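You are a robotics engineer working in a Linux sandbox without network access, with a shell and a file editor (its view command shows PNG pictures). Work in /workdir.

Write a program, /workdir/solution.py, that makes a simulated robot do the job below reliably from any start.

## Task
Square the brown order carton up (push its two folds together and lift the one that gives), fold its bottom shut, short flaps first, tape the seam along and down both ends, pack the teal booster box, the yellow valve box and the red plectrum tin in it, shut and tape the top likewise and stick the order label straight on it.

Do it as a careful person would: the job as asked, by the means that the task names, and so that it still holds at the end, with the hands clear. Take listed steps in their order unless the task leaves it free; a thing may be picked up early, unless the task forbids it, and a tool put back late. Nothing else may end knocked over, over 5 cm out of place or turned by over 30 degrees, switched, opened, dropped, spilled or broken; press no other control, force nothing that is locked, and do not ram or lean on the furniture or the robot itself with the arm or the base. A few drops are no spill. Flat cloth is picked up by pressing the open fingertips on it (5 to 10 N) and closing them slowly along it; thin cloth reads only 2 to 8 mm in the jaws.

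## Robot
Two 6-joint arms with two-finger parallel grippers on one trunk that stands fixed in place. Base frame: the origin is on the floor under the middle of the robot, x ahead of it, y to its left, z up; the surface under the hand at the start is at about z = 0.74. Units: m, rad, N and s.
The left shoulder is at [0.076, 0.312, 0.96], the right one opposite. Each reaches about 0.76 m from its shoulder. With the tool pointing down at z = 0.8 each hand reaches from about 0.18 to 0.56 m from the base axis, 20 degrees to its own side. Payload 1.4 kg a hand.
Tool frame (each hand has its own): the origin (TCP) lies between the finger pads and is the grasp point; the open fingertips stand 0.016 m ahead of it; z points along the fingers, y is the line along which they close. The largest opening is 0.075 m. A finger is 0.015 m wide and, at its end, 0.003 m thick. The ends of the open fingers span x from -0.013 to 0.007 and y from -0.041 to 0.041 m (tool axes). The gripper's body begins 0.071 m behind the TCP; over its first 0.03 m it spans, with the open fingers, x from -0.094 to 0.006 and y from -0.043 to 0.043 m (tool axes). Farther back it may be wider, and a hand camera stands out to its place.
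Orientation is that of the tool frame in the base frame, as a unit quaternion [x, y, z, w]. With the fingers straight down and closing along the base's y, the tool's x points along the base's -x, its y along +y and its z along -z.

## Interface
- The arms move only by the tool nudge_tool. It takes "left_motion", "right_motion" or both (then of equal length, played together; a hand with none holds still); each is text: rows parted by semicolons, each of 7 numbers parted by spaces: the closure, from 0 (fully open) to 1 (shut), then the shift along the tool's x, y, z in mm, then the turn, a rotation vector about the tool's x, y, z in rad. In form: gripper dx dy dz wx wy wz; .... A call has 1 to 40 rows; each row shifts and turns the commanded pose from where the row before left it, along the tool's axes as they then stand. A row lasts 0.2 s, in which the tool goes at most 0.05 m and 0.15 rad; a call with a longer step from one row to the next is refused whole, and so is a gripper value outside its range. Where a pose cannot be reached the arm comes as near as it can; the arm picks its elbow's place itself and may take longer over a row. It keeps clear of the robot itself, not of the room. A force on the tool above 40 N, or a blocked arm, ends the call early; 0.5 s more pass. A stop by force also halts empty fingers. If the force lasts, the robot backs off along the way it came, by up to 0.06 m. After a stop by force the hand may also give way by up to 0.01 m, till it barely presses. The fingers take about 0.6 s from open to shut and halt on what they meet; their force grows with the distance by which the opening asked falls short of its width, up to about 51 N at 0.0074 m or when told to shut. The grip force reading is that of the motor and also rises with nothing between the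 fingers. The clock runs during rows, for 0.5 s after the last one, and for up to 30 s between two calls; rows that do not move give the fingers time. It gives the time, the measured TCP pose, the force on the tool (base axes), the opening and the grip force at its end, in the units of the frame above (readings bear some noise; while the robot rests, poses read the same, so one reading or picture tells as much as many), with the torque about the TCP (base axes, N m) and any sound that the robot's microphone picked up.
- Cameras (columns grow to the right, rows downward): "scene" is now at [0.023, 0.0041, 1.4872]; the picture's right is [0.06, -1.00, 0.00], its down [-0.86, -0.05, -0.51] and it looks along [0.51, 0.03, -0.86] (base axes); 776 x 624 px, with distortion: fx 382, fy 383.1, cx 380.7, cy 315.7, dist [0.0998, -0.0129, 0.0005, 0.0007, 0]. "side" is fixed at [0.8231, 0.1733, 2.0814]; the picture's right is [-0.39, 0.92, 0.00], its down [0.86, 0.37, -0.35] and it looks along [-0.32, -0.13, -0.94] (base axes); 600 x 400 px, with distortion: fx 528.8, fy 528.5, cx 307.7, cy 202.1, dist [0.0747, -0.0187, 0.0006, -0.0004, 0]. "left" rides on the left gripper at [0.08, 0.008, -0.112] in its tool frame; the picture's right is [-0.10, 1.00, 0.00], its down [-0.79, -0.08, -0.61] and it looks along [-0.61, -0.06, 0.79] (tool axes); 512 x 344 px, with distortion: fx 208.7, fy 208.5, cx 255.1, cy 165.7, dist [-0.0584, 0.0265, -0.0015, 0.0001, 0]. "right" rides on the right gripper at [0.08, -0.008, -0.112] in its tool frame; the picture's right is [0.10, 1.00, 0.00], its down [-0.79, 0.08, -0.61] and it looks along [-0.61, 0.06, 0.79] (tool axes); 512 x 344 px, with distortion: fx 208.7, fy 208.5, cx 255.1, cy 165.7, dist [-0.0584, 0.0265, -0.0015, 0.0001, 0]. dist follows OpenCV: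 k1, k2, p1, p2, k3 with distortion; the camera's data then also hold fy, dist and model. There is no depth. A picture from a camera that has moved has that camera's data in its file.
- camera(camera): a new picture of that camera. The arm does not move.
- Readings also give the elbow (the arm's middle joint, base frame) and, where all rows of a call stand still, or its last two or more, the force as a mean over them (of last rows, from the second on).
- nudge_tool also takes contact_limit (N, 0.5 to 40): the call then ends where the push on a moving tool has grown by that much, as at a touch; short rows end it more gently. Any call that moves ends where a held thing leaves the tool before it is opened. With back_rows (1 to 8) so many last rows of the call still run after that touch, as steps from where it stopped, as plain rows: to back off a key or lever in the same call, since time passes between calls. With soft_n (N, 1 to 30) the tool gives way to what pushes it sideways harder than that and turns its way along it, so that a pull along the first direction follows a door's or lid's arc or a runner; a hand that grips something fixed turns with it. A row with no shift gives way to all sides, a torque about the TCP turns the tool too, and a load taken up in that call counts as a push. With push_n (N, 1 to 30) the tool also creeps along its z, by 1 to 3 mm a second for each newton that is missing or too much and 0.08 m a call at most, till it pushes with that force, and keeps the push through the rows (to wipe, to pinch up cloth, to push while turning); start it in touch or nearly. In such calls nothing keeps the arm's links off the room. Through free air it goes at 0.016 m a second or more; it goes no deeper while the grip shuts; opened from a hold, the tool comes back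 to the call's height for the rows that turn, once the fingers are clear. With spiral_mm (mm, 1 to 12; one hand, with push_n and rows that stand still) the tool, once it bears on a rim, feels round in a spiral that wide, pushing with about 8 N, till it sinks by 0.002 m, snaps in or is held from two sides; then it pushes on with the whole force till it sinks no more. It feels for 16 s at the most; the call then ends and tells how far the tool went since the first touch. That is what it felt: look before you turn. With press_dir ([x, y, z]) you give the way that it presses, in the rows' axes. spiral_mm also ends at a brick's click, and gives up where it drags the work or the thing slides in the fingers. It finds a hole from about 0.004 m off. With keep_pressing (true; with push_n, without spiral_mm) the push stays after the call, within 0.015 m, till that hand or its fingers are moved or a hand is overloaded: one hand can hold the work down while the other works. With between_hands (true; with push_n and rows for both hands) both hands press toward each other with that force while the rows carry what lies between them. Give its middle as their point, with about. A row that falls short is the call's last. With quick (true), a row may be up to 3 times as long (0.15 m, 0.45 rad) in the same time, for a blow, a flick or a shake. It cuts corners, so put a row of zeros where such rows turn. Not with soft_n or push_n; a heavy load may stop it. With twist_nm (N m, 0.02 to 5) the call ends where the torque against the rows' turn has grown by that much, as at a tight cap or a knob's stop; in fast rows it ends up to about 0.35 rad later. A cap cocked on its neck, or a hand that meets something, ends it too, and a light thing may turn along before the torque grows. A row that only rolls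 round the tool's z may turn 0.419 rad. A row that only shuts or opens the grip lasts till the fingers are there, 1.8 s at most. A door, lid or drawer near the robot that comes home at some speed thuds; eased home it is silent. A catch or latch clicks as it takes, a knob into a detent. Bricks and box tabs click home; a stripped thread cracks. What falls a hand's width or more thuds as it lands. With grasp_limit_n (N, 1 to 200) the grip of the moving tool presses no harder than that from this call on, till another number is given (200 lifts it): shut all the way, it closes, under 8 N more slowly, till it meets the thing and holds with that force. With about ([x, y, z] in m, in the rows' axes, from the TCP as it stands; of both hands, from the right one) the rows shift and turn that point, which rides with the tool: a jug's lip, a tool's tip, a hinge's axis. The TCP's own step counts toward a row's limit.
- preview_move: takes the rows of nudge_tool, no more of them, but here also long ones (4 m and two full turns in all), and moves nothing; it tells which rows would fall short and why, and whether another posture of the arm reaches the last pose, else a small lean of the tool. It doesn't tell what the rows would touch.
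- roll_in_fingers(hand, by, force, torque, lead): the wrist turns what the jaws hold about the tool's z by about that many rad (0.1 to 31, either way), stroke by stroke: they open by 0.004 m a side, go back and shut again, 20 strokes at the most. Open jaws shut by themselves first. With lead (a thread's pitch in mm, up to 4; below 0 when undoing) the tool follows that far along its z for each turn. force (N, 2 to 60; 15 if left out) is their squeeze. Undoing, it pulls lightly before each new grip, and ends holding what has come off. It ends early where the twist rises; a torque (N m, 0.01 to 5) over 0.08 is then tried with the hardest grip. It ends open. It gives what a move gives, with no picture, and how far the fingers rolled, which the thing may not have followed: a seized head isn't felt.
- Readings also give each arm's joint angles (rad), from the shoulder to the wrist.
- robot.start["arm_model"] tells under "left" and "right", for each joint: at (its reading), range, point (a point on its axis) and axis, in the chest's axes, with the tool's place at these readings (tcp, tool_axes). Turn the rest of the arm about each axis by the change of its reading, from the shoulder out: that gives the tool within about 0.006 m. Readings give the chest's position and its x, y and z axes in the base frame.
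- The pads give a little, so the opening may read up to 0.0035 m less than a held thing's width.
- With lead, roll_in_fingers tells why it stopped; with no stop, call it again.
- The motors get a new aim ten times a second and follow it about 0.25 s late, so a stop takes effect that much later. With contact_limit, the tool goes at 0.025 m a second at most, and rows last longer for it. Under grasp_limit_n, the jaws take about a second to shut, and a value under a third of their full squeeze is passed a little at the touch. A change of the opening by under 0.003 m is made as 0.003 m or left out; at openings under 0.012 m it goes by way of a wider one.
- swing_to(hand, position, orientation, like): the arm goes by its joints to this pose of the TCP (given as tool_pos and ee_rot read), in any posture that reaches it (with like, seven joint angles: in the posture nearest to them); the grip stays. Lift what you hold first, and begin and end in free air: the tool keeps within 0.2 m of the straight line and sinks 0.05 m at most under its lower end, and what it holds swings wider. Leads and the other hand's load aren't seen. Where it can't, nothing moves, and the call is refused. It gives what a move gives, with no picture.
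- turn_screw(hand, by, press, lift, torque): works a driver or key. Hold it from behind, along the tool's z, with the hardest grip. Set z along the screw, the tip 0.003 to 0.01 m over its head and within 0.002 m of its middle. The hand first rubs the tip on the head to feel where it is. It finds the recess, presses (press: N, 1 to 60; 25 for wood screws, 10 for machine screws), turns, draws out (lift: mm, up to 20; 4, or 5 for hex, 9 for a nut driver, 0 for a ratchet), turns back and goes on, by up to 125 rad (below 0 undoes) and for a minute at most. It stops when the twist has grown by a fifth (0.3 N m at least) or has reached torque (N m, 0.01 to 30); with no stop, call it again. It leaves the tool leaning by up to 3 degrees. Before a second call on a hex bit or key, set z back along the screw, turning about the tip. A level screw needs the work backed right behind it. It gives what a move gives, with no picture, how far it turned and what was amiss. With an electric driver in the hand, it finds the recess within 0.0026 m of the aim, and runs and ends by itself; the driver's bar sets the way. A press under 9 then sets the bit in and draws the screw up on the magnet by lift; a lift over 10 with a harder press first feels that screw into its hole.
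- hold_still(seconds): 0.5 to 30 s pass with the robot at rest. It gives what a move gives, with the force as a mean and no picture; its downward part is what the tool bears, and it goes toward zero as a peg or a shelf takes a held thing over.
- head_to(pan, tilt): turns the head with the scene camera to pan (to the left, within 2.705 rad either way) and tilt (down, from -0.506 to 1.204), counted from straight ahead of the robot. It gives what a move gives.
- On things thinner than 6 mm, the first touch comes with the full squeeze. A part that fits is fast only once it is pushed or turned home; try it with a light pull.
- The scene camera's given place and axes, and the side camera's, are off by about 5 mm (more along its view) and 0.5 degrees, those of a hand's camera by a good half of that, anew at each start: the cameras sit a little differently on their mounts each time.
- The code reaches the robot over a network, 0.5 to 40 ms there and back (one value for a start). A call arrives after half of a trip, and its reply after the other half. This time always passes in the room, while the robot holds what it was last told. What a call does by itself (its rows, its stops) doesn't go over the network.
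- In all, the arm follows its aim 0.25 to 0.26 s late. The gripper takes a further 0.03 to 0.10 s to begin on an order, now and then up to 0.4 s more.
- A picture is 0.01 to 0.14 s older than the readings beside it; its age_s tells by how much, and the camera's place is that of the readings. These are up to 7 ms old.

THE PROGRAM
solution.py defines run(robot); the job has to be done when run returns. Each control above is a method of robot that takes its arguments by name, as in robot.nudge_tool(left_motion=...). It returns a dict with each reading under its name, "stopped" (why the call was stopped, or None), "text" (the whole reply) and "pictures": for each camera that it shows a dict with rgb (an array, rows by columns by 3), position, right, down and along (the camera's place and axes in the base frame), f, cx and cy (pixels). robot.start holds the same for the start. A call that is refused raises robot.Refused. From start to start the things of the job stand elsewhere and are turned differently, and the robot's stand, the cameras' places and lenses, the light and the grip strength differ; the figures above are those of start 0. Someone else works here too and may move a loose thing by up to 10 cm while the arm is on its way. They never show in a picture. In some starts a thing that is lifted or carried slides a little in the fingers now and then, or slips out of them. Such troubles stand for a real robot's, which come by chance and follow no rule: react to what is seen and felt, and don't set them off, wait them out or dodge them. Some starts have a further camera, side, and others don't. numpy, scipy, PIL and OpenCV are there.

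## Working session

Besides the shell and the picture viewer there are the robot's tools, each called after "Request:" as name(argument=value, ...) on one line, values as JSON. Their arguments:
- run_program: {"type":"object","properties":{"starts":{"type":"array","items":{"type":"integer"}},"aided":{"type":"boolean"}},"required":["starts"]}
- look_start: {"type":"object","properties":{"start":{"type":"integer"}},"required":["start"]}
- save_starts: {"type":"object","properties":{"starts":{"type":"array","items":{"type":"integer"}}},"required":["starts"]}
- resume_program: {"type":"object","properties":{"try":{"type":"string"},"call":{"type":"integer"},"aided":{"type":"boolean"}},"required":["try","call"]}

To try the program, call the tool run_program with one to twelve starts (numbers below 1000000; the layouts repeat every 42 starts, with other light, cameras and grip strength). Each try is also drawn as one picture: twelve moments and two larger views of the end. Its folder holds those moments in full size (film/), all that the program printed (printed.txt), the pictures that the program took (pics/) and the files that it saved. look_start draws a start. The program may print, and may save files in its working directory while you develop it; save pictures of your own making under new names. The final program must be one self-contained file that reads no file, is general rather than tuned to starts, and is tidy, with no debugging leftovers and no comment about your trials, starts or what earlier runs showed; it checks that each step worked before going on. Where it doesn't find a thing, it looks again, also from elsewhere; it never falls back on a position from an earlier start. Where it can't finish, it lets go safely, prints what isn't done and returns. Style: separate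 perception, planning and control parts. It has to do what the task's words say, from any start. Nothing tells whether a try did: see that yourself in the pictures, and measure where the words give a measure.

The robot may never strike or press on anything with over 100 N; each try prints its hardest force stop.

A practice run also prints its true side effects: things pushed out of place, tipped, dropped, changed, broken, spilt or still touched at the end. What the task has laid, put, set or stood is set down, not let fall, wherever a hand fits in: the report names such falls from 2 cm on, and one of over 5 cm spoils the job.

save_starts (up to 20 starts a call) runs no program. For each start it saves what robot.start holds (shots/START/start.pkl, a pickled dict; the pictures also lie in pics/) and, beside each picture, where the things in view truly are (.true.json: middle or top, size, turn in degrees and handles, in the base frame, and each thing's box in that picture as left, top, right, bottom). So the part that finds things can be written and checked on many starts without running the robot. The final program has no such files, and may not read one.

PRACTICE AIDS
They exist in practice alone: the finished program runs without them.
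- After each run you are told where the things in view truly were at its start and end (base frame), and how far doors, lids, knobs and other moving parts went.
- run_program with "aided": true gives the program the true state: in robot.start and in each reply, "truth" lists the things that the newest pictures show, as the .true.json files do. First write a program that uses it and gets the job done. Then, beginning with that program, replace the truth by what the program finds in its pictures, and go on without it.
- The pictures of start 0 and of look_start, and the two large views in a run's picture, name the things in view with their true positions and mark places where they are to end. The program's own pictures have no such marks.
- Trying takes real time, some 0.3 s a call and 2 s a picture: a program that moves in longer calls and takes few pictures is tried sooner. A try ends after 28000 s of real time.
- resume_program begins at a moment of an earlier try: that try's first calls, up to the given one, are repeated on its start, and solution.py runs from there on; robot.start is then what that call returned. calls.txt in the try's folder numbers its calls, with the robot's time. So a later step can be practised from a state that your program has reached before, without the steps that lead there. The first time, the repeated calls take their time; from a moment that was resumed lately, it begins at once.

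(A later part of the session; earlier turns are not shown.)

```bash
cd /workdir && ls dev && wc -l dev/*.py
```

```text
aid.py
core.py
core_v1.py
e1.py
e10.py
e11.py
e12.py
e13.py
e14.py
e15.py
e16.py
e17.py
e18.py
e19.py
e2.py
e20.py
e21.py
e22.py
e23.py
e24.py
e25.py
e26.py
e27.py
e28.py
e29.py
e3.py
e30.py
e31.py
e32.py
e33.py
e34.py
e35.py
e36.py
e37.py
e38.py
e39.py
e4.py
e5.py
e6.py
e7.py
e8.py
e9.py
ed.py
eyes_true.py
fric.py
hooks.py
kin.py
lg.py
lg2.py
lg3.py
lib0.py
lib1.py
mk.py
mk2.py
mk3.py
mont.py
moves.py
plan.py
s1.py
s2.py
s3.py
s4.py
steps.py
stiff.py
stiff2.py
things.py
vision.py
x1.py
x2.py
    52 dev/aid.py
   389 dev/core.py
   291 dev/core_v1.py
    32 dev/e1.py
    21 dev/e10.py
    14 dev/e11.py
    30 dev/e12.py
    42 dev/e13.py
    18 dev/e14.py
    29 dev/e15.py
    21 dev/e16.py
    34 dev/e17.py
    17 dev/e18.py
    22 dev/e19.py
    36 dev/e2.py
    30 dev/e20.py
    29 dev/e21.py
    19 dev/e22.py
    23 dev/e23.py
    16 dev/e24.py
    21 dev/e25.py
    10 dev/e26.py
    52 dev/e27.py
    25 dev/e28.py
    25 dev/e29.py
    14 dev/e3.py
    32 dev/e30.py
    29 dev/e31.py
    26 dev/e32.py
    17 dev/e33.py
    18 dev/e34.py
    30 dev/e35.py
    42 dev/e36.py
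    10 dev/e37.py
    15 dev/e38.py
    22 dev/e39.py
    14 dev/e4.py
    11 dev/e5.py
    22 dev/e6.py
     3 dev/e7.py
    14 dev/e8.py
    18 dev/e9.py
     5 dev/ed.py
    54 dev/eyes_true.py
    16 dev/fric.py
    96 dev/hooks.py
    27 dev/kin.py
    10 dev/lg.py
    10 dev/lg2.py
    14 dev/lg3.py
    89 dev/lib0.py
   173 dev/lib1.py
    22 dev/mk.py
    21 dev/mk2.py
    14 dev/mk3.py
    17 dev/mont.py
   338 dev/moves.py
    95 dev/plan.py
    46 dev/s1.py
    18 dev/s2.py
    15 dev/s3.py
    10 dev/s4.py
   389 dev/steps.py
    12 dev/stiff.py
    12 dev/stiff2.py
    29 dev/things.py
    51 dev/vision.py
    24 dev/x1.py
    28 dev/x2.py
  3270 total
```

```bash
cd /workdir && cat dev/core.py
```

```text
import itertools
import re

import cv2
import numpy as np
from scipy.spatial.transform import Rotation

# ======================================================================================
# Geometry
# ======================================================================================
X, Y, Z = np.eye(3)
ZERO = np.zeros(3)
HANDS = ('left', 'right')
TABLE = 0.74


def sin(deg):
    return np.sin(np.radians(deg))


def cos(deg):
    return np.cos(np.radians(deg))


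def unit(v):
    return np.asarray(v, float) / np.linalg.norm(v)


def heading(deg):
    return np.array([cos(deg), sin(deg), 0.0])


def bearing(v):
    return float(np.degrees(np.arctan2(v[1], v[0])))


def wrap(deg, period=360):
    return (deg + period / 2) % period - period / 2


def turn(axis, deg):
    return Rotation.from_rotvec(unit(axis) * np.radians(deg)).as_matrix()


def rotvec(R):
    return Rotation.from_matrix(R).as_rotvec()


def axes(z, x=None, y=None):
    """The rotation with this z axis whose x (or y) axis lies nearest to the given one."""
    z = unit(z)
    x = np.cross(y, z) if x is None else np.asarray(x, float)
    x = unit(x - z * (x @ z))
    return np.column_stack([x, np.cross(z, x), z])


def pose(p, R=np.eye(3)):
    T = np.eye(4)
    T[:3, :3], T[:3, 3] = R, p
    return T


def flat_pose(x, y, deg, z=TABLE):
    return pose([x, y, z], turn(Z, deg))


def yaw_of(T):
    return bearing(T[:3, 0])


def inv(T):
    return pose(-T[:3, :3].T @ T[:3, 3], T[:3, :3].T)


def at(T, p):
    return np.asarray(p, float) @ T[:3, :3].T + T[:3, 3]


def shifted(T, d):
    return pose(T[:3, 3] + d, T[:3, :3])


def blend(A, B, f):
    spin = Rotation.from_rotvec(f * rotvec(A[:3, :3].T @ B[:3, :3])).as_matrix()
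    return pose(A[:3, 3] + f * (B[:3, 3] - A[:3, 3]), A[:3, :3] @ spin)


def apart(A, B):
    """Distance and angle (degrees) between two poses."""
    return np.linalg.norm(A[:3, 3] - B[:3, 3]), np.degrees(np.linalg.norm(rotvec(A[:3, :3].T @ B[:3, :3])))


def near(A, B, distance, angle):
    return bool(np.all(np.array(apart(A, B)) < (distance, angle)))


def corners(low, high):
    return np.array([[x, y, z] for x in (low[0], high[0]) for y in (low[1], high[1]) for z in (low[2], high[2])])


def steps_between(A, B, step, spin):
    distance, angle = apart(A, B)
    return max(1, int(np.ceil(max(distance / step, np.radians(angle) / spin))))


# ======================================================================================
# The robot's arms
# ======================================================================================
LOW = np.array([-2.583, -1.536, 0.40, -1.536, 0.035, -2.059])
HIGH = np.array([3.019, 2.059, 3.054, 1.536, 3.107, 2.059])
UPPER_ARM, FOREARM, ELBOW_CRANK = 0.264, 0.25224, 0.24018
STIFFNESS = np.array([80.0, 80.0, 80.0, 10.0, 10.0, 10.0])         # N m / rad
JOINT_LAG = np.array([0.0055, 0.015, 0.0145, 0.015, 0.0145, 0.012])  # rad lost to friction
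JOINT_SAG = np.array([0.0, 0.002, 0.003, 0.0, 0.0, 0.0])
JOINT_DOUBT = np.array([0.6, 1.2, 1.2, 0.15, 0.15, 0.12])           # N m of friction
JAWS = 0.075
NAIL = np.array([-0.003, 0.0, 0.016])                              # middle of the fingertips, tool frame


def side(hand):
    return 1 if hand == 'right' else -1


def other_hand(hand):
    return HANDS[hand == 'left']


def shoulder(hand):
    return np.array([0.06, -0.3 * side(hand), 0.9601])


def solve(hand, T):
    """Joint angles for a tool pose, and by how much they stay within the limits."""
    s, x, z = side(hand), T[:3, 0], T[:3, 2]
    rel = T[:3, 3] - 0.1663 * z - 0.044 * x - shoulder(hand)
    azimuth = np.arctan2(rel[1], rel[0])
    out, across = heading(np.degrees(azimuth)), heading(np.degrees(azimuth) + 90)
    yaw, pitch = np.arcsin(np.clip(z @ across, -1, 1)), np.arctan2(-z[2], z @ out)
    x0 = np.cross(across, out * np.cos(pitch) - Z * np.sin(pitch))
    roll = np.arctan2(x @ np.cross(z, x0), x @ x0)
    r, up = np.hypot(rel[0], rel[1]) - 0.02 - 0.074 * np.cos(pitch), rel[2] + 0.074 * np.sin(pitch)
    a, b, span = UPPER_ARM, FOREARM, np.hypot(r, up)
    d = np.clip(span, 0.02, a + b - 1e-6)
    q2 = np.arctan2(r, up) - np.arccos(np.clip((a * a + d * d - b * b) / (2 * a * d), -1, 1))
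    q3 = np.pi - np.arccos(np.clip((a * a + b * b - d * d) / (2 * a * b), -1, 1)) + ELBOW_CRANK
    q = np.array([s * azimuth, q2, q3, pitch - q2 - q3 + np.pi / 2, np.pi / 2 - s * yaw, s * roll])
    return q, min((q - LOW).min(), (HIGH - q).min(), (a + b - span - 0.005) * 8)


def chain(hand, q):
    """The tool pose, a point on each joint's axis, and those axes."""
    s = side(hand)
    out, across = heading(np.degrees(s * q[0])), heading(np.degrees(s * q[0]) + 90)

    def pitched(angle):
        return out * np.cos(angle) - Z * np.sin(angle)

    base = shoulder(hand)
    second = base + 0.02 * out
    elbow = second + UPPER_ARM * pitched(q[1] - np.pi / 2)
    fourth = elbow + FOREARM * pitched(q[1] + q[2] - np.pi / 2 - ELBOW_CRANK)
    d = pitched(q[1] + q[2] + q[3] - np.pi / 2)
    wrist, yaw = fourth + 0.074 * d, -s * (q[4] - np.pi / 2)
    z, x0 = d * np.cos(yaw) + across * np.sin(yaw), np.cross(across, d)
    x = x0 * np.cos(s * q[5]) + np.cross(z, x0) * np.sin(s * q[5])
    tool = pose(wrist + 0.1663 * z + 0.044 * x, np.column_stack([x, np.cross(z, x), z]))
    return tool, np.array([base, second, elbow, fourth, wrist, wrist]), np.array([s * Z, across, across, across, s * x0, s * z])


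def forward(hand, q):
    return chain(hand, q)[0]


def jacobian(hand, q, point=ZERO):
    """Of a point given in the tool frame."""
    tool, points, joint_axes = chain(hand, q)
    return np.vstack([np.cross(joint_axes, at(tool, point) - points).T, joint_axes.T])


def pointing(towards, pitch):
    """The tool pointing this way over the table and so many degrees downward, with its camera underneath."""
    return axes(cos(pitch) * towards - sin(pitch) * Z, x=-sin(pitch) * towards - cos(pitch) * Z)


def reach(hand, places, R, point=NAIL):
    """The least margin to the joint limits with a point of the tool at these places."""
    return min(solve(hand, pose(p - R @ point, R))[1] for p in np.atleast_2d(places))


def eased(hand, places, R, point=NAIL, margin=0.08, axis=None):
    """The orientation, turned as little as the arm needs to reach all these places: forward or back, or about an axis."""
    if axis is None:
        axis = np.cross(np.mean(np.atleast_2d(places), axis=0) - shoulder(hand), Z)
    options = [turn(axis, deg) @ R for deg in sorted(range(-46, 47, 2), key=abs)]
    for option in options:
        if reach(hand, places, option, point) >= margin:
            return option
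    return max(options, key=lambda option: reach(hand, places, option, point))


class Goal:
    """A tool pose, with the force that the tool is to put on its work at a point of the tool."""

    def __init__(self, T, force=ZERO, point=NAIL, torque=ZERO):
        self.T = T
        self.wrench = np.concatenate([force, np.cross(T[:3, :3] @ point, force) + torque])

    @classmethod
    def of(cls, goal):
        return goal if isinstance(goal, cls) else cls(goal)

    def towards(self, other, f):
        wrench = self.wrench + f * (other.wrench - self.wrench)
        return Goal(blend(self.T, other.T, f), wrench[:3], ZERO, wrench[3:])

    def shifted(self, d):
        return Goal(shifted(self.T, d), self.wrench[:3], ZERO, self.wrench[3:])


def touch(place, R, force=ZERO, point=NAIL):
    """The goal that brings a point of the tool to a place."""
    return Goal(pose(place - R @ point, R), force, point)


class Arms:
    """Drives both arms. The joints are springs with friction, so the command leads each goal by the
    deflection that its force, the load in the hand and the friction will cause."""

    def __init__(self, robot):
        self.robot, self.state = robot, robot.start
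        self.aim, self.goal, self.slack, self.trim = {}, {}, {}, {}
        self.opening = {h: JAWS for h in HANDS}
        self.load = {h: (0.0, ZERO) for h in HANDS}
        self.sounds = []
        for hand in HANDS:
            self._take_over(hand, self.pose(hand))

    def _take_over(self, hand, T):
        self.aim[hand], self.goal[hand] = T, Goal(T)
        self.slack[hand], self.trim[hand] = np.zeros(6), np.zeros(6)

    def pose(self, hand):
        return pose(self.state[hand + '_tool_pos'], Rotation.from_quat(self.state[hand + '_ee_rot']).as_matrix())

    def tip(self, hand, point=NAIL):
        return at(self.pose(hand), point)

    def width(self, hand):
        return self.state[hand + '_width']

    def _lead(self, hand, q, wrench):
        """The command that holds the joints at these angles."""
        weight, centre = self.load[hand]
        torque = jacobian(hand, q).T @ wrench + jacobian(hand, q, centre)[2] * weight
        q = q + torque / STIFFNESS + JOINT_LAG * self.slack[hand] - JOINT_SAG + self.trim[hand]
        return forward(hand, np.clip(q, LOW + 0.02, HIGH - 0.02))

    def _command(self, hand, goal):
        q, before = solve(hand, goal.T)[0], solve(hand, self.goal[hand].T)[0]
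        self.goal[hand] = goal
        self.slack[hand] = np.clip(self.slack[hand] + (q - before) / 0.004, -1, 1)
        return self._lead(hand, q, goal.wrench)

    def _rows(self, ways):
        def row(hand, D):
            return ' '.join('%.5f' % v for v in (1 - self.opening[hand] / JAWS, *D[:3, 3] * 1000, *rotvec(D[:3, :3])))

        return {h + '_motion': ';'.join(row(h, inv(A) @ B) for A, B in zip(way, way[1:41])) for h, way in ways.items()}

    def _halt_where_short(self, ways):
        """The robot would silently change a command that it cannot follow, so a hand stops just before such a row."""
        halted = set()
        for _ in ways:
            found = re.findall(r'(left|right) hand would fall short: row (\d+)', self.robot.preview_move(**self._rows(ways))['text'])
            short = [(int(row), hand) for hand, row in found if hand in ways and hand not in halted]
            if not short:
                break
            row, hand = min(short)
            ways[hand][row:] = [ways[hand][row - 1]] * len(ways[hand][row:])
            halted.add(hand)
        return bool(halted)

    def _play(self, paths, **options):
        """Sends goals, one a row. False if something kept the hands from going all the way."""
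        ways, halted = {h: [self.aim[h]] for h in paths}, False
        for goals in zip(*paths.values()):
            aims = {h: self._command(h, g) for h, g in zip(paths, goals)}
            n = max(steps_between(way[-1], aims[h], 0.048, 0.145) for h, way in ways.items())
            for h, way in ways.items():
                way += [blend(way[-1], aims[h], (i + 1) / n) for i in range(n)]
        while any(len(way) > 1 for way in ways.values()):
            halted |= self._halt_where_short(ways)
            self.state = self.robot.nudge_tool(**self._rows(ways), **options)
            self.sounds += re.findall(r'rip|snap|thud', ''.join(re.findall(r'heard:.*', self.state['text'])))
            if self.state['stopped']:
                for h in HANDS:
                    self._take_over(h, self.pose(h))
                return False
            ways = {h: way[min(40, len(way) - 1):] for h, way in ways.items()}
            self.aim.update({h: way[0] for h, way in ways.items()})
        return not halted

    def move(self, step=0.03, spin=0.12, rest=0, **ways):
        """Straight lines through each hand's goals; both hands reach their n-th goal together."""
        given = {h: ways.pop(h) for h in HANDS if h in ways}
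        given = {h: [Goal.of(g) for g in (w if isinstance(w, list) else [w])] for h, w in given.items()}
        paths = {h: [self.goal[h]] for h in given}
        for k in range(max(map(len, given.values()))):
            legs = {h: (paths[h][-1], w[min(k, len(w) - 1)]) for h, w in given.items()}
            n = max(max(steps_between(a.T, b.T, step, spin), int(np.ceil(np.linalg.norm((a.wrench - b.wrench)[:3]) / 3)))
                    for a, b in legs.values())
            for h, (a, b) in legs.items():
                paths[h] += [a.towards(b, (i + 1) / n) for i in range(n)]
        return self._play({h: p[1:] + p[-1:] * rest for h, p in paths.items()}, **ways)

    def both(self, stages, **options):
        return self.move(**{h: [stage[h] for stage in stages] for h in HANDS}, **options)

    def swing(self, step=0.045, **goals):
        """Through free air, joint by joint."""
        ends = {h: (solve(h, self.goal[h].T)[0], solve(h, Goal.of(g).T)[0]) for h, g in goals.items()}
        n = 1 + int(max(np.abs(b - a).max() for a, b in ends.values()) / 0.09)
        ways = {h: [forward(h, a + (b - a) * i / n) for i in range(1, n)] + [goals[h]] for h, (a, b) in ends.items()}
        if self.move(step=step, spin=0.14, rest=1, **ways):
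            return True
        for hand, goal in goals.items():
            if not near(self.pose(hand), Goal.of(goal).T, 0.025, 10):
                self._swing_by_robot(hand, Goal.of(goal).T)
        return all(near(self.pose(h), Goal.of(g).T, 0.025, 10) for h, g in goals.items())

    def _swing_by_robot(self, hand, T):
        """Lets the robot find the way where it would not follow the rows."""
        try:
            self.state = self.robot.swing_to(hand=hand, position=list(T[:3, 3]),
                                             orientation=list(Rotation.from_matrix(T[:3, :3]).as_quat()))
        except self.robot.Refused:
            return
        self._take_over(hand, self.pose(hand))
        if not self.state['stopped']:
            self.find_aim(hand)
            self.move(rest=1, **{hand: T})

    def find_aim(self, hand):
        """In free air the command can be told from where the joints stand."""
        self.aim[hand] = self._lead(hand, solve(hand, self.pose(hand))[0], np.zeros(6))

    def shift(self, step=0.03, **offsets):
        """Moves on from the last goals, without their forces."""
        return self.move(step=step, **{h: shifted(self.goal[h].T, d) for h, d in offsets.items()})

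    def jaws(self, rest=1, grasp_limit_n=None, **openings):
        self.opening.update(openings)
        options = {'grasp_limit_n': grasp_limit_n} if grasp_limit_n else {}
        return self._play({h: [self.goal[h]] * rest for h in openings}, **options)

    def wait(self, seconds):
        self.state = self.robot.hold_still(seconds=seconds)

    def insist(self, hand, gain=0.8, most=(0.06, 0.06, 0.06, 0.2, 0.2, 0.1)):
        """Adds what the joints still lack to the commands that follow."""
        lack = solve(hand, self.goal[hand].T)[0] - solve(hand, self.pose(hand))[0]
        self.trim[hand] = np.clip(self.trim[hand] + gain * lack, -np.array(most), most)

    def strive(self, within=0.004, rounds=3, step=0.012, **goals):
        """Goes to the goals against something that yields, pushing harder for as long as a tip falls short."""
        self.move(step=step, rest=1, **goals)
        for _ in range(rounds):
            short = max(np.linalg.norm(self.miss(h)) for h in goals)
            for hand in goals:
                self.insist(hand)
            if short < within:
                return True
            self.move(rest=1, **goals)
        return False

    def relax(self):
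        self.trim = {h: np.zeros(6) for h in HANDS}

    def miss(self, hand, point=NAIL):
        """Where the point is, from where it should be."""
        return self.tip(hand, point) - at(self.goal[hand].T, point)

    def force(self, hand, point=NAIL):
        """What the hand puts on its work at that point, judged by how far the joints lag."""
        q = solve(hand, self.pose(hand))[0]
        weight, centre = self.load[hand]
        lag = solve(hand, self.aim[hand])[0] - q - 0.7 * JOINT_LAG * self.slack[hand] + JOINT_SAG
        torque = STIFFNESS * lag - jacobian(hand, q, centre)[2] * weight
        return np.linalg.lstsq(jacobian(hand, q, point)[:3].T / JOINT_DOUBT[:, None], torque / JOINT_DOUBT, rcond=None)[0]
```

```bash
cd /workdir && cat dev/things.py dev/vision.py dev/eyes_true.py dev/plan.py dev/hooks.py dev/mk3.py
```

```text
# ======================================================================================
# The things of the job
# ======================================================================================
# The carton's frame lies on the table, x along the long walls. Its origin is under the middle of the
# carton, or of the lower long wall while the carton is still flat or lies as a tube.
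LENGTH, WIDTH, HEIGHT, FLAP, BOARD = 0.22, 0.15, 0.10, 0.075, 0.0035
END, FLANK = LENGTH / 2 + BOARD, WIDTH / 2 + BOARD         # from the middle to the outer faces
BOTTOM_UP, UPRIGHT = 0.1775, 0.105                         # height of the upper long flaps' hinges
FLOOR = 0.008                                              # height of the upright carton's floor

# The gun's frame is in the middle of its handle, x towards its head, z up while it lies on the table.
GUN_LEVEL, GUN_WEIGHT = TABLE + 0.029, 4.0
GUN_BALANCE = np.array([0.11, 0.01, 0.0])
ROLL, ROLL_RADIUS = np.array([0.1295, 0.026, 0.0]), 0.0535
ROLLER, ROLLER_RADIUS = np.array([0.2355, -0.0335, 0.0]), 0.012
TAIL = 0.055                                               # of tape down each end wall

# Items and label have their frames in their middles, x along their length (away from the robot, for the label).
ITEMS = {'red plectrum tin': np.array([0.085, 0.052, 0.022]),
         'teal booster box': np.array([0.105, 0.055, 0.042]),
         'yellow valve box': np.array([0.100, 0.040, 0.040])}
TRAY_LEVEL = TABLE + 0.004
LABEL, LABEL_LEVEL = np.array([0.114, 0.076, 0.0]), TABLE + 0.075


class Failed(Exception):
    """A step could not be done."""


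# ======================================================================================
# Perception
# ======================================================================================
class Picture:
    """A camera's picture and the geometry that it was taken with."""

    def __init__(self, shot):
        self.rgb = np.ascontiguousarray(shot['rgb'])
        self.position = np.array(shot['position'], float)
        self.axes = np.column_stack([shot['right'], shot['down'], shot['along']])
        self.focal = np.array([shot['f'], shot.get('fy', shot['f'])])
        self.centre = np.array([shot['cx'], shot['cy']])
        self.dist = np.array(shot.get('dist', np.zeros(5)), float)

    def project(self, points):
        local = (points - self.position) @ self.axes
        depth = np.maximum(local[..., 2], 1e-3)
        x, y = np.clip(local[..., 0] / depth, -2, 2), np.clip(local[..., 1] / depth, -2, 2)
        k1, k2, p1, p2, k3 = self.dist
        r2 = x * x + y * y
        gain = 1 + r2 * (k1 + r2 * (k2 + r2 * k3))
        bent = np.stack([x * gain + 2 * p1 * x * y + p2 * (r2 + 2 * x * x), y * gain + p1 * (r2 + 2 * y * y) + 2 * p2 * x * y], -1)
        return bent * self.focal + self.centre

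    def plan_view(self, xs, ys, level):
        """The colours that the points of a level grid have in the picture; rows go with x, columns with y."""
        grid = np.stack(np.meshgrid(xs, ys, [level], indexing='ij'), -1)[:, :, 0]
        pixels = self.project(grid).astype(np.float32)
        return cv2.remap(self.rgb, pixels[..., 0], pixels[..., 1], cv2.INTER_LINEAR).astype(np.float32)


def find_table_edge(picture):
    """How far ahead the table begins: the farthest strong step from dark to light that runs all along."""
    xs = np.arange(0.14, 0.42, 0.002)
    light = np.log(picture.plan_view(xs, np.arange(-0.45, 0.25, 0.004), TABLE)[..., 0] + 10)
    steps = np.median(light[6:] - light[:-6], axis=1)
    strong = np.flatnonzero(steps > 0.5 * steps.max())
    return xs[3 + strong[-1]] - 0.004


def find_clutter(picture, edge):
    """Points round whatever stands on the table and is less brown than it."""
    xs, ys = np.arange(edge + 0.015, 0.75, 0.004), np.arange(-0.33, 0.40, 0.004)
    colours = cv2.blur(picture.plan_view(xs, ys, TABLE), (3, 3))
    blueness = (colours[..., 2] + 3) / (colours[..., 0] + 3)
    other = (blueness > 1.45 * np.percentile(blueness, 30)).astype(np.uint8)
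    other = cv2.morphologyEx(other, cv2.MORPH_OPEN, np.ones((3, 3), np.uint8))
    rows, columns = np.nonzero(other - cv2.erode(other, np.ones((3, 3), np.uint8)))
    return np.column_stack([xs[rows], ys[columns]])


class Eyes:
    def __init__(self, robot, arms):
        self.robot, self.arms, self.seen = robot, arms, {}

    def _look(self, cam='scene'):
        self.reply = self.robot.camera(camera=cam)
        self.T = truth(self.reply); self.seen.update(self.T)
        LOG.append(dict(t=self.arms.state['t'], tag=TAG[0], truth=self.T, shot=self.reply['pictures'][cam], state={k:v for k,v in self.arms.state.items() if k not in('pictures','text','truth')}))
        c = self.T.get('C', {})
        print('   look', self.arms.state['t'], c.get('centre'), c.get('yaw'), c.get('tilt'), ' '.join('%s%s=%.0f' % (k.split()[1][0], k.split()[2][0], v['now']) for k, v in sorted(self.T.items()) if k.startswith('C ') and 'now' in v and abs(v['now']) > 2.5 and k not in ('C back wall', 'C right wall')))
        return self.T

    def survey(self):
        self._look(); picture = Picture(self.reply['pictures']['scene'])
        edge = find_table_edge(picture)
        return Room(edge, find_clutter(picture, edge))

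    def blank(self):
        c = self._look()['C']; return flat_pose(*c['centre'][:2], c['yaw'])

    def tube(self, expected):
        T = self._look(); c = T['C']
        return flat_pose(*c['centre'][:2], c['yaw']), T['C left wall']['now'] if 'C left wall' in T else 180 - T['C back wall']['now']

    def carton(self, expected, level):
        T = self._look(); c = T['C']; yaw = yaw_of(expected) + wrap(c['yaw'] - yaw_of(expected), 180)
        middle = np.array(c['centre']) + .0768 * heading(yaw + 90)
        if 'C back wall' in T: middle = (np.array(c['centre']) + T['C back wall']['centre']) / 2
        end = 'bottom' if level == BOTTOM_UP else 'top'
        self.known.update({k: v['now'] for k, v in T.items() if 'now' in v})
        a = lambda w: self.known.get('C %s %s flap' % (w, end), 0)
        ok = abs(c['tilt'] - 90) < 8 and abs(c['centre'][2] - TABLE - level + .0515) < .012
        if not ok: raise Failed('carton not standing')
        return flat_pose(*middle[:2], yaw), dict(ends=dict(left=a('left'), right=a('right')), flanks=dict(left=a('back'), right=a('front')))

    known = {}

    def gun(self, expected=None):
        g = self._look().get('red tape gun') or self._look('right')['red tape gun']
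        return flat_pose(*g['handles'][0][:2], g['yaw'], GUN_LEVEL)

    def held_gun(self, expected):
        G = true_gun(self._look()['red tape gun'], expected); say('gun error', ((at(G, ROLLER) - at(expected, ROLLER)) * 1000).round(), apart(G, expected)[1])
        return G

    def label(self):
        l = self._look().get('order label') or self.seen['order label']
        return flat_pose(*l['centre'][:2], l['yaw'] + 90, LABEL_LEVEL)

    def item(self, name):
        t = self._look().get(name) or self._look('left')[name]
        return flat_pose(*t['centre'][:2], t['yaw'], t['centre'][2])


# ======================================================================================
# Planning: where the work is done
# ======================================================================================
GUN_OUTLINE = np.array([[x, y, 0] for x in np.arange(-0.06, 0.09, 0.02) for y in (-0.012, 0.012)]
                       + [ROLL + ROLL_RADIUS * heading(deg) for deg in range(0, 360, 20)]
                       + [[x, -0.046, 0] for x in np.arange(0.12, 0.25, 0.02)] + [[0.23, 0.0, 0], [0.2, 0.01, 0]])
FEEDER_OUTLINE = np.array([[x, y, 0] for x in np.linspace(-0.057, 0.085, 8) for y in np.linspace(-0.06, 0.06, 7)])
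SWEEP = np.hypot(END, FLANK)


class Room:
    """The free part of the table: how far ahead it begins, and points round what stands on it."""

    def __init__(self, edge, clutter):
        self.edge, self.clutter = edge, clutter

    def plus(self, points):
        return Room(self.edge, np.vstack([self.clutter, points[:, :2]]))

    def gap(self, frame, low=(0, 0), high=(0, 0)):
        """From a rectangle in this frame to the nearest thing; below zero where they overlap."""
        local = (self.clutter - frame[:2, 3]) @ frame[:2, :2]
        beyond = np.maximum(np.subtract(low, local), local - high)
        return (np.linalg.norm(np.maximum(beyond, 0), axis=1) + np.minimum(beyond.max(axis=1), 0)).min()

    def gap_to(self, points):
        return np.linalg.norm(self.clutter[:, None] - points[:, :2], axis=2).min()


def lack(*margins, wanted=0.025):
    """The cost of margins that are smaller than wanted."""
    return sum(max(0.0, 1 - margin / wanted) ** 2 for margin in margins)


def plan_work_spot(room):
    """Where the standing carton can be turned round, and taped by the right hand from its far end to its near one."""
    def cost(C):
        x, y = C[:2, 3]
        return (lack(room.gap(C) - SWEEP, room.gap(C, (END, -0.03), (END + 0.06, 0.03)), x - END - room.edge)
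                + ((x - 0.43) / 0.06) ** 2 + ((y + 0.02) / 0.15) ** 2)

    return min((flat_pose(x, y, np.interp(x, (0.395, 0.415), (-40, -30)))
                for x in np.arange(0.395, 0.486, 0.005) for y in np.arange(-0.12, 0.081, 0.005)), key=cost)


def plan_blank_spot(room, blank):
    """Where the flat carton has room for a hand at either fold, and both are within easy reach."""
    def cost(C):
        x, y = C[:2, 3]
        on_the_way = room.gap(blend(blank, C, 0.5), (-LENGTH / 2, -0.125), (LENGTH / 2 + WIDTH, 0.125))
        return (lack(room.gap(C, (-0.125, -0.125), (0.27, 0.125)), room.gap(C, (0.26, -0.05), (0.31, 0.05)),
                     x - 0.07 - room.edge, wanted=0.02) + lack(on_the_way, wanted=0.01)
                + ((x - 0.43) / 0.06) ** 2 + ((y - 0.06) / 0.2) ** 2 + ((yaw_of(C) + 90) / 15) ** 2)

    options = [flat_pose(x, y, deg) for x in np.arange(0.37, 0.491, 0.01) for y in np.arange(-0.12, 0.141, 0.01)
               for deg in range(-110, -69, 5)]
    best = min(options, key=cost)
    return blank if cost(blank) < cost(best) + 0.5 else best


def plan_parking(room, home, spot):
    """Where the gun lies crosswise, so that the right hand can take it either way round, clear of the carton."""
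    def cost(G):
        outline = at(G, GUN_OUTLINE)
        margin = min(solve('right', shifted(G @ grip, up * Z))[1] for grip in (CARRY, TAPING) for up in (0, 0.08))
        from_carton = np.linalg.norm(outline[:, :2] - spot[:2, 3], axis=1).min() - SWEEP - 0.03
        return (lack(room.gap_to(outline), from_carton, at(G, ROLL)[0] - ROLL_RADIUS - room.edge) + 2 * lack(margin, wanted=0.2)
                + (np.linalg.norm(at(G, ROLL) - at(home, ROLL)) / 0.1) ** 2)

    return min((pose(at(home, ROLL) + (dx, dy, 0) - turn(Z, deg) @ ROLL, turn(Z, deg)) for deg in range(40, 91, 5)
                for dx in np.arange(-0.12, 0.061, 0.02) for dy in np.arange(-0.06, 0.061, 0.02)), key=cost)


def gun_grip(along, tilt, way):
    """The tool's pose in the gun's frame, holding its handle."""
    return pose([along, 0, 0], axes([sin(tilt), 0, -cos(tilt)], y=way * Y))


CARRY, TAPING = gun_grip(0.03, 10, 1), gun_grip(0.035, 15, -1)


def plan_shift(room, C, spot):
    """How far the tube is to be slid to the right, so that it can lean over to the left and is then near the work spot."""
    for shift in np.arange(0, 0.1, 0.01):
        moved = C @ pose(shift * X)
        if room.gap(moved, (-0.165, -0.125), (-0.11, 0.125)) > 0 and moved[1, 3] < spot[1, 3] + 0.09:
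            break
    return shift


def crosswise(room, spot):
    """The carton's pose for folding the short flaps, with one towards either hand."""
    return flat_pose(max(spot[0, 3] - 0.02, room.edge + FLANK + 0.01), spot[1, 3], -90)

import pickle, time, traceback
np.set_printoptions(precision=3, suppress=True, linewidth=200)
LOG=[]; TAG=['']; JOB=[None]
def _logged(f):
    def g(s,*a,**k):
        if f.__name__=='_play':
            for h,p in a[0].items():
                m=min(p,key=lambda g:solve(h,g.T)[1]); q,v=solve(h,m.T)
                if v<0: print('  ! reach',h,round(v,3),q,'t',s.state['t'])
        r=f(s,*a,**k)
        extra=s.state['stopped'] or s.state['text'].split('t: ')[0]
        if extra: print('  !',s.state['t'],extra[:200])
        LOG.append(dict(t=s.state['t'],step=TAG[0],goal={h:(g.T,g.wrench) for h,g in s.goal.items()},aim=dict(s.aim),state={k:v for k,v in s.state.items() if k not in('pictures','truth')}))
        return r
    return g
Arms._play=_logged(Arms._play); Arms.wait=_logged(Arms.wait)
_sw=Arms._swing_by_robot
def _sw2(s,h,T): print('  ! swing_to',h,s.state['t'],apart(s.pose(h),T)); _sw(s,h,T)
Arms._swing_by_robot=_sw2
def truth(rep):
    T={t['name'].replace('brown order carton','C'):t for t in rep.get('truth',[])}
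    if hasattr(Eyes,'known'): Eyes.known.update({k:v['now'] for k,v in T.items() if 'now' in v})
    return T
def say(*a): print('  ',*[round(float(v),4) if isinstance(v,float) else v for v in a])
def flapstr(T): return ' '.join('%s%s=%.0f'%(k.split()[1][0],k.split()[2][0],v['now']) for k,v in sorted(T.items()) if k.startswith('C ') and 'now' in v and abs(v['now'])>2.5 and k not in('C back wall','C right wall'))
def peek(tag,cam='scene'):
    A=JOB[0].arms; T={}
    if any(p in TAG[0] for p in PEEK): T=truth(A.robot.camera(camera=cam))
    c=T.get('C',{})
    print('  ',tag,A.state['t'],*([c.get('centre'),c.get('yaw'),c.get('tilt'),flapstr(T)] if T else []),'miss',*[(A.miss(h)*1000).round().astype(int) for h in HANDS],'F',*[A.force(h).round().astype(int) for h in HANDS]); return T
def true_gun(g,G):
    h=np.array(g['handles'][0][:3]); d=np.array(g['centre'])-h
    z=G[:3,2]-unit(d)*(G[:3,2]@unit(d)); R=axes(z,x=d)@turn(Z,-np.degrees(np.arctan2(.017,.094)))
    return pose(h,R)
class Previewing:
    def __init__(s,r): s.r=r
    def __getattr__(s,k): return getattr(s.r,k)
    def preview_move(s,**k):
        r=s.r.preview_move(**k); t=r['text']
        if 'short' in t: print('  PV',JOB[0].arms.state['t'],re.sub(r'row (\d+)(, \d+)*',r'row \1',t)[:130].replace('\n',' | '))
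        return r
def gpeek(tag,lane):
    A=JOB[0].arms; F=np.array([lane.travel,lane.across,Z]); G=A.pose('right')@inv(lane.grip); T={}
    if any(p in TAG[0] for p in PEEK): T=truth(A.robot.camera(camera='scene'))
    g=T.get('red tape gun'); c=T.get('C',{}); lam=lambda G:round(np.degrees(np.arctan2(-G[:3,0]@lane.travel,-G[2,0]))); more=[]
    if g:
        Gt=true_gun(g,G); more=['true',(F@(at(Gt,ROLLER)-lane.top)*1000).round().astype(int),lam(Gt)]
    if c: more+=[(F@(np.array(c['centre'])-lane.top)*1000).round().astype(int)[:2],c['yaw']]
    print('  ',tag,A.state['t'],(F@(at(G,ROLLER)-lane.top-lane.ahead*lane.travel)*1000).round().astype(int),lam(G),'F',(F@A.force('right',at(inv(lane.grip),ROLLER))).round(1),'L',(F@A.force('left')).round().astype(int),*more,*re.findall('heard: (.*)',A.state['text']))
def fpeek(tag,plan):
    A=JOB[0].arms; T={}; I=inv(shifted(plan.C,plan.level*Z))
    if any(p in TAG[0] for p in PEEK):
        T=truth(A.robot.camera(camera='scene'))
    c=T.get('C',{})
    print('  ',tag,A.state['t'],*([(at(I,c['centre'])*1000).round(),c.get('yaw'),c.get('tilt'),flapstr(T)] if T else []),*[x for h in HANDS for x in (h[0].upper(),(at(I,A.tip(h))*1000).round().astype(int),(I[:3,:3]@A.miss(h)*1000).round().astype(int),(I[:3,:3]@A.force(h)).round().astype(int))])
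def ipeek(cam='left'):
    J=JOB[0]; T=truth(J.robot.camera(camera=cam))
    for k,t in T.items():
        if k.endswith(('box','tin','order label')):
            p=at(inv(J.carton),t['centre'])
            if abs(p[1])<.12: print('     ',k,(p*1000).round(),round(wrap(t['yaw']-yaw_of(J.carton),180)),t['tilt'],t['foot_top_z'])
if hasattr(Eyes,'known'):
    def expect(c,t):
        if not c:
            print('  EXPECT',t)
            if 'flap' not in t: raise Failed(t)
def freeze(o):
    if isinstance(o,Goal): return ('#Goal',o.T,o.wrench)
    if isinstance(o,dict): return {k:freeze(v) for k,v in o.items()}
    if isinstance(o,Room): return ('#Room',o.edge,o.clutter.astype(np.float16))
    return o
def thaw(o):
    if isinstance(o,dict): return {k:thaw(v) for k,v in o.items()}
    if isinstance(o,tuple) and len(o) and isinstance(o[0],str) and o[0]=='#Goal': return Goal(o[1],o[2][:3],ZERO,o[2][3:])
    if isinstance(o,tuple) and len(o) and isinstance(o[0],str) and o[0]=='#Room': return Room(o[1],o[2].astype(float))
    return o
SKIP=('robot','state','arms','eyes','reply','T','picture')
def snapshot(job): return pickle.dumps([freeze({k:v for k,v in o.__dict__.items() if k not in SKIP}) for o in (job,job.arms,job.eyes)])
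def run(robot):
    job=Job(Previewing(robot)); JOB[0]=job; first=0
    if RESUME:
        first=RESUME[0]
        for o,d in zip((job,job.arms,job.eyes),pickle.loads(RESUME[1])): o.__dict__.update(thaw(d))
    t0=time.time()
    try:
        for i,step in list(enumerate(job.steps()))[first:LAST+1]:
            if 'experiment' in globals() and i==LAST: TAG[0]='exp'; experiment(job); return
            TAG[0]='%d:%s'%(i,step.__name__); print(TAG[0],job.arms.state['t'],'real %.0f'%(time.time()-t0))
            LOG.append(dict(t=job.arms.state['t'],index=i,snap=snapshot(job)))
            step()
        LOG.append(dict(t=job.arms.state['t'],index=i+1,snap=snapshot(job)))
        print('END',job.arms.state['t'],'real %.0f'%(time.time()-t0))
    except Failed as e: print('FAILED',TAG[0],e)
    except Exception: print(traceback.format_exc()[-900:])
    finally: pickle.dump(LOG,open('log.pkl','wb'))
"""mk3.py [true] [last=N] [peek=a,b] [from=RUN[_startS]:INDEX] : dev build of solution.py"""
import sys,pickle,glob
o=dict(a.split('=') if '=' in a else (a,1) for a in sys.argv[1:]); extra='RESUME=None\n'
if 'from' in o:
    run,i=o['from'].split(':'); d=glob.glob('/workdir/runs/%s'%run) or glob.glob('/workdir/runs/%s*'%run); assert len(d)==1,d; d=d[0]
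    l=[l for l in pickle.load(open(d+'/log.pkl','rb')) if l.get('index')==int(i)][0]
    calls=[c.split() for c in open(d+'/calls.txt') if c[0].isdigit()]
    c=min([c for c in calls if c[3]!='camera'],key=lambda c:abs(float(c[1])-l['t']))
    extra='RESUME=(%d,%r)\n'%(int(i),l['snap']); print('resume',d.split('/')[-1],'call',c[0],c[1],l['t'])
extra+='PREVIEW=%s\n'%('pv' in o)
extra+='LAST=%s; PEEK=%r\n'%(o.get('last',99),[p for p in o.get('peek','').split(',') if p])
parts=['core','things','vision']+(['eyes_true'] if 'true' in o else ['eyes'])+['plan','moves','steps','hooks']
if 'exp' in o: parts.append(o['exp'])
open('/workdir/solution.py','w').write(''.join(open('/workdir/dev/%s.py'%f).read() for f in parts)+extra)
```

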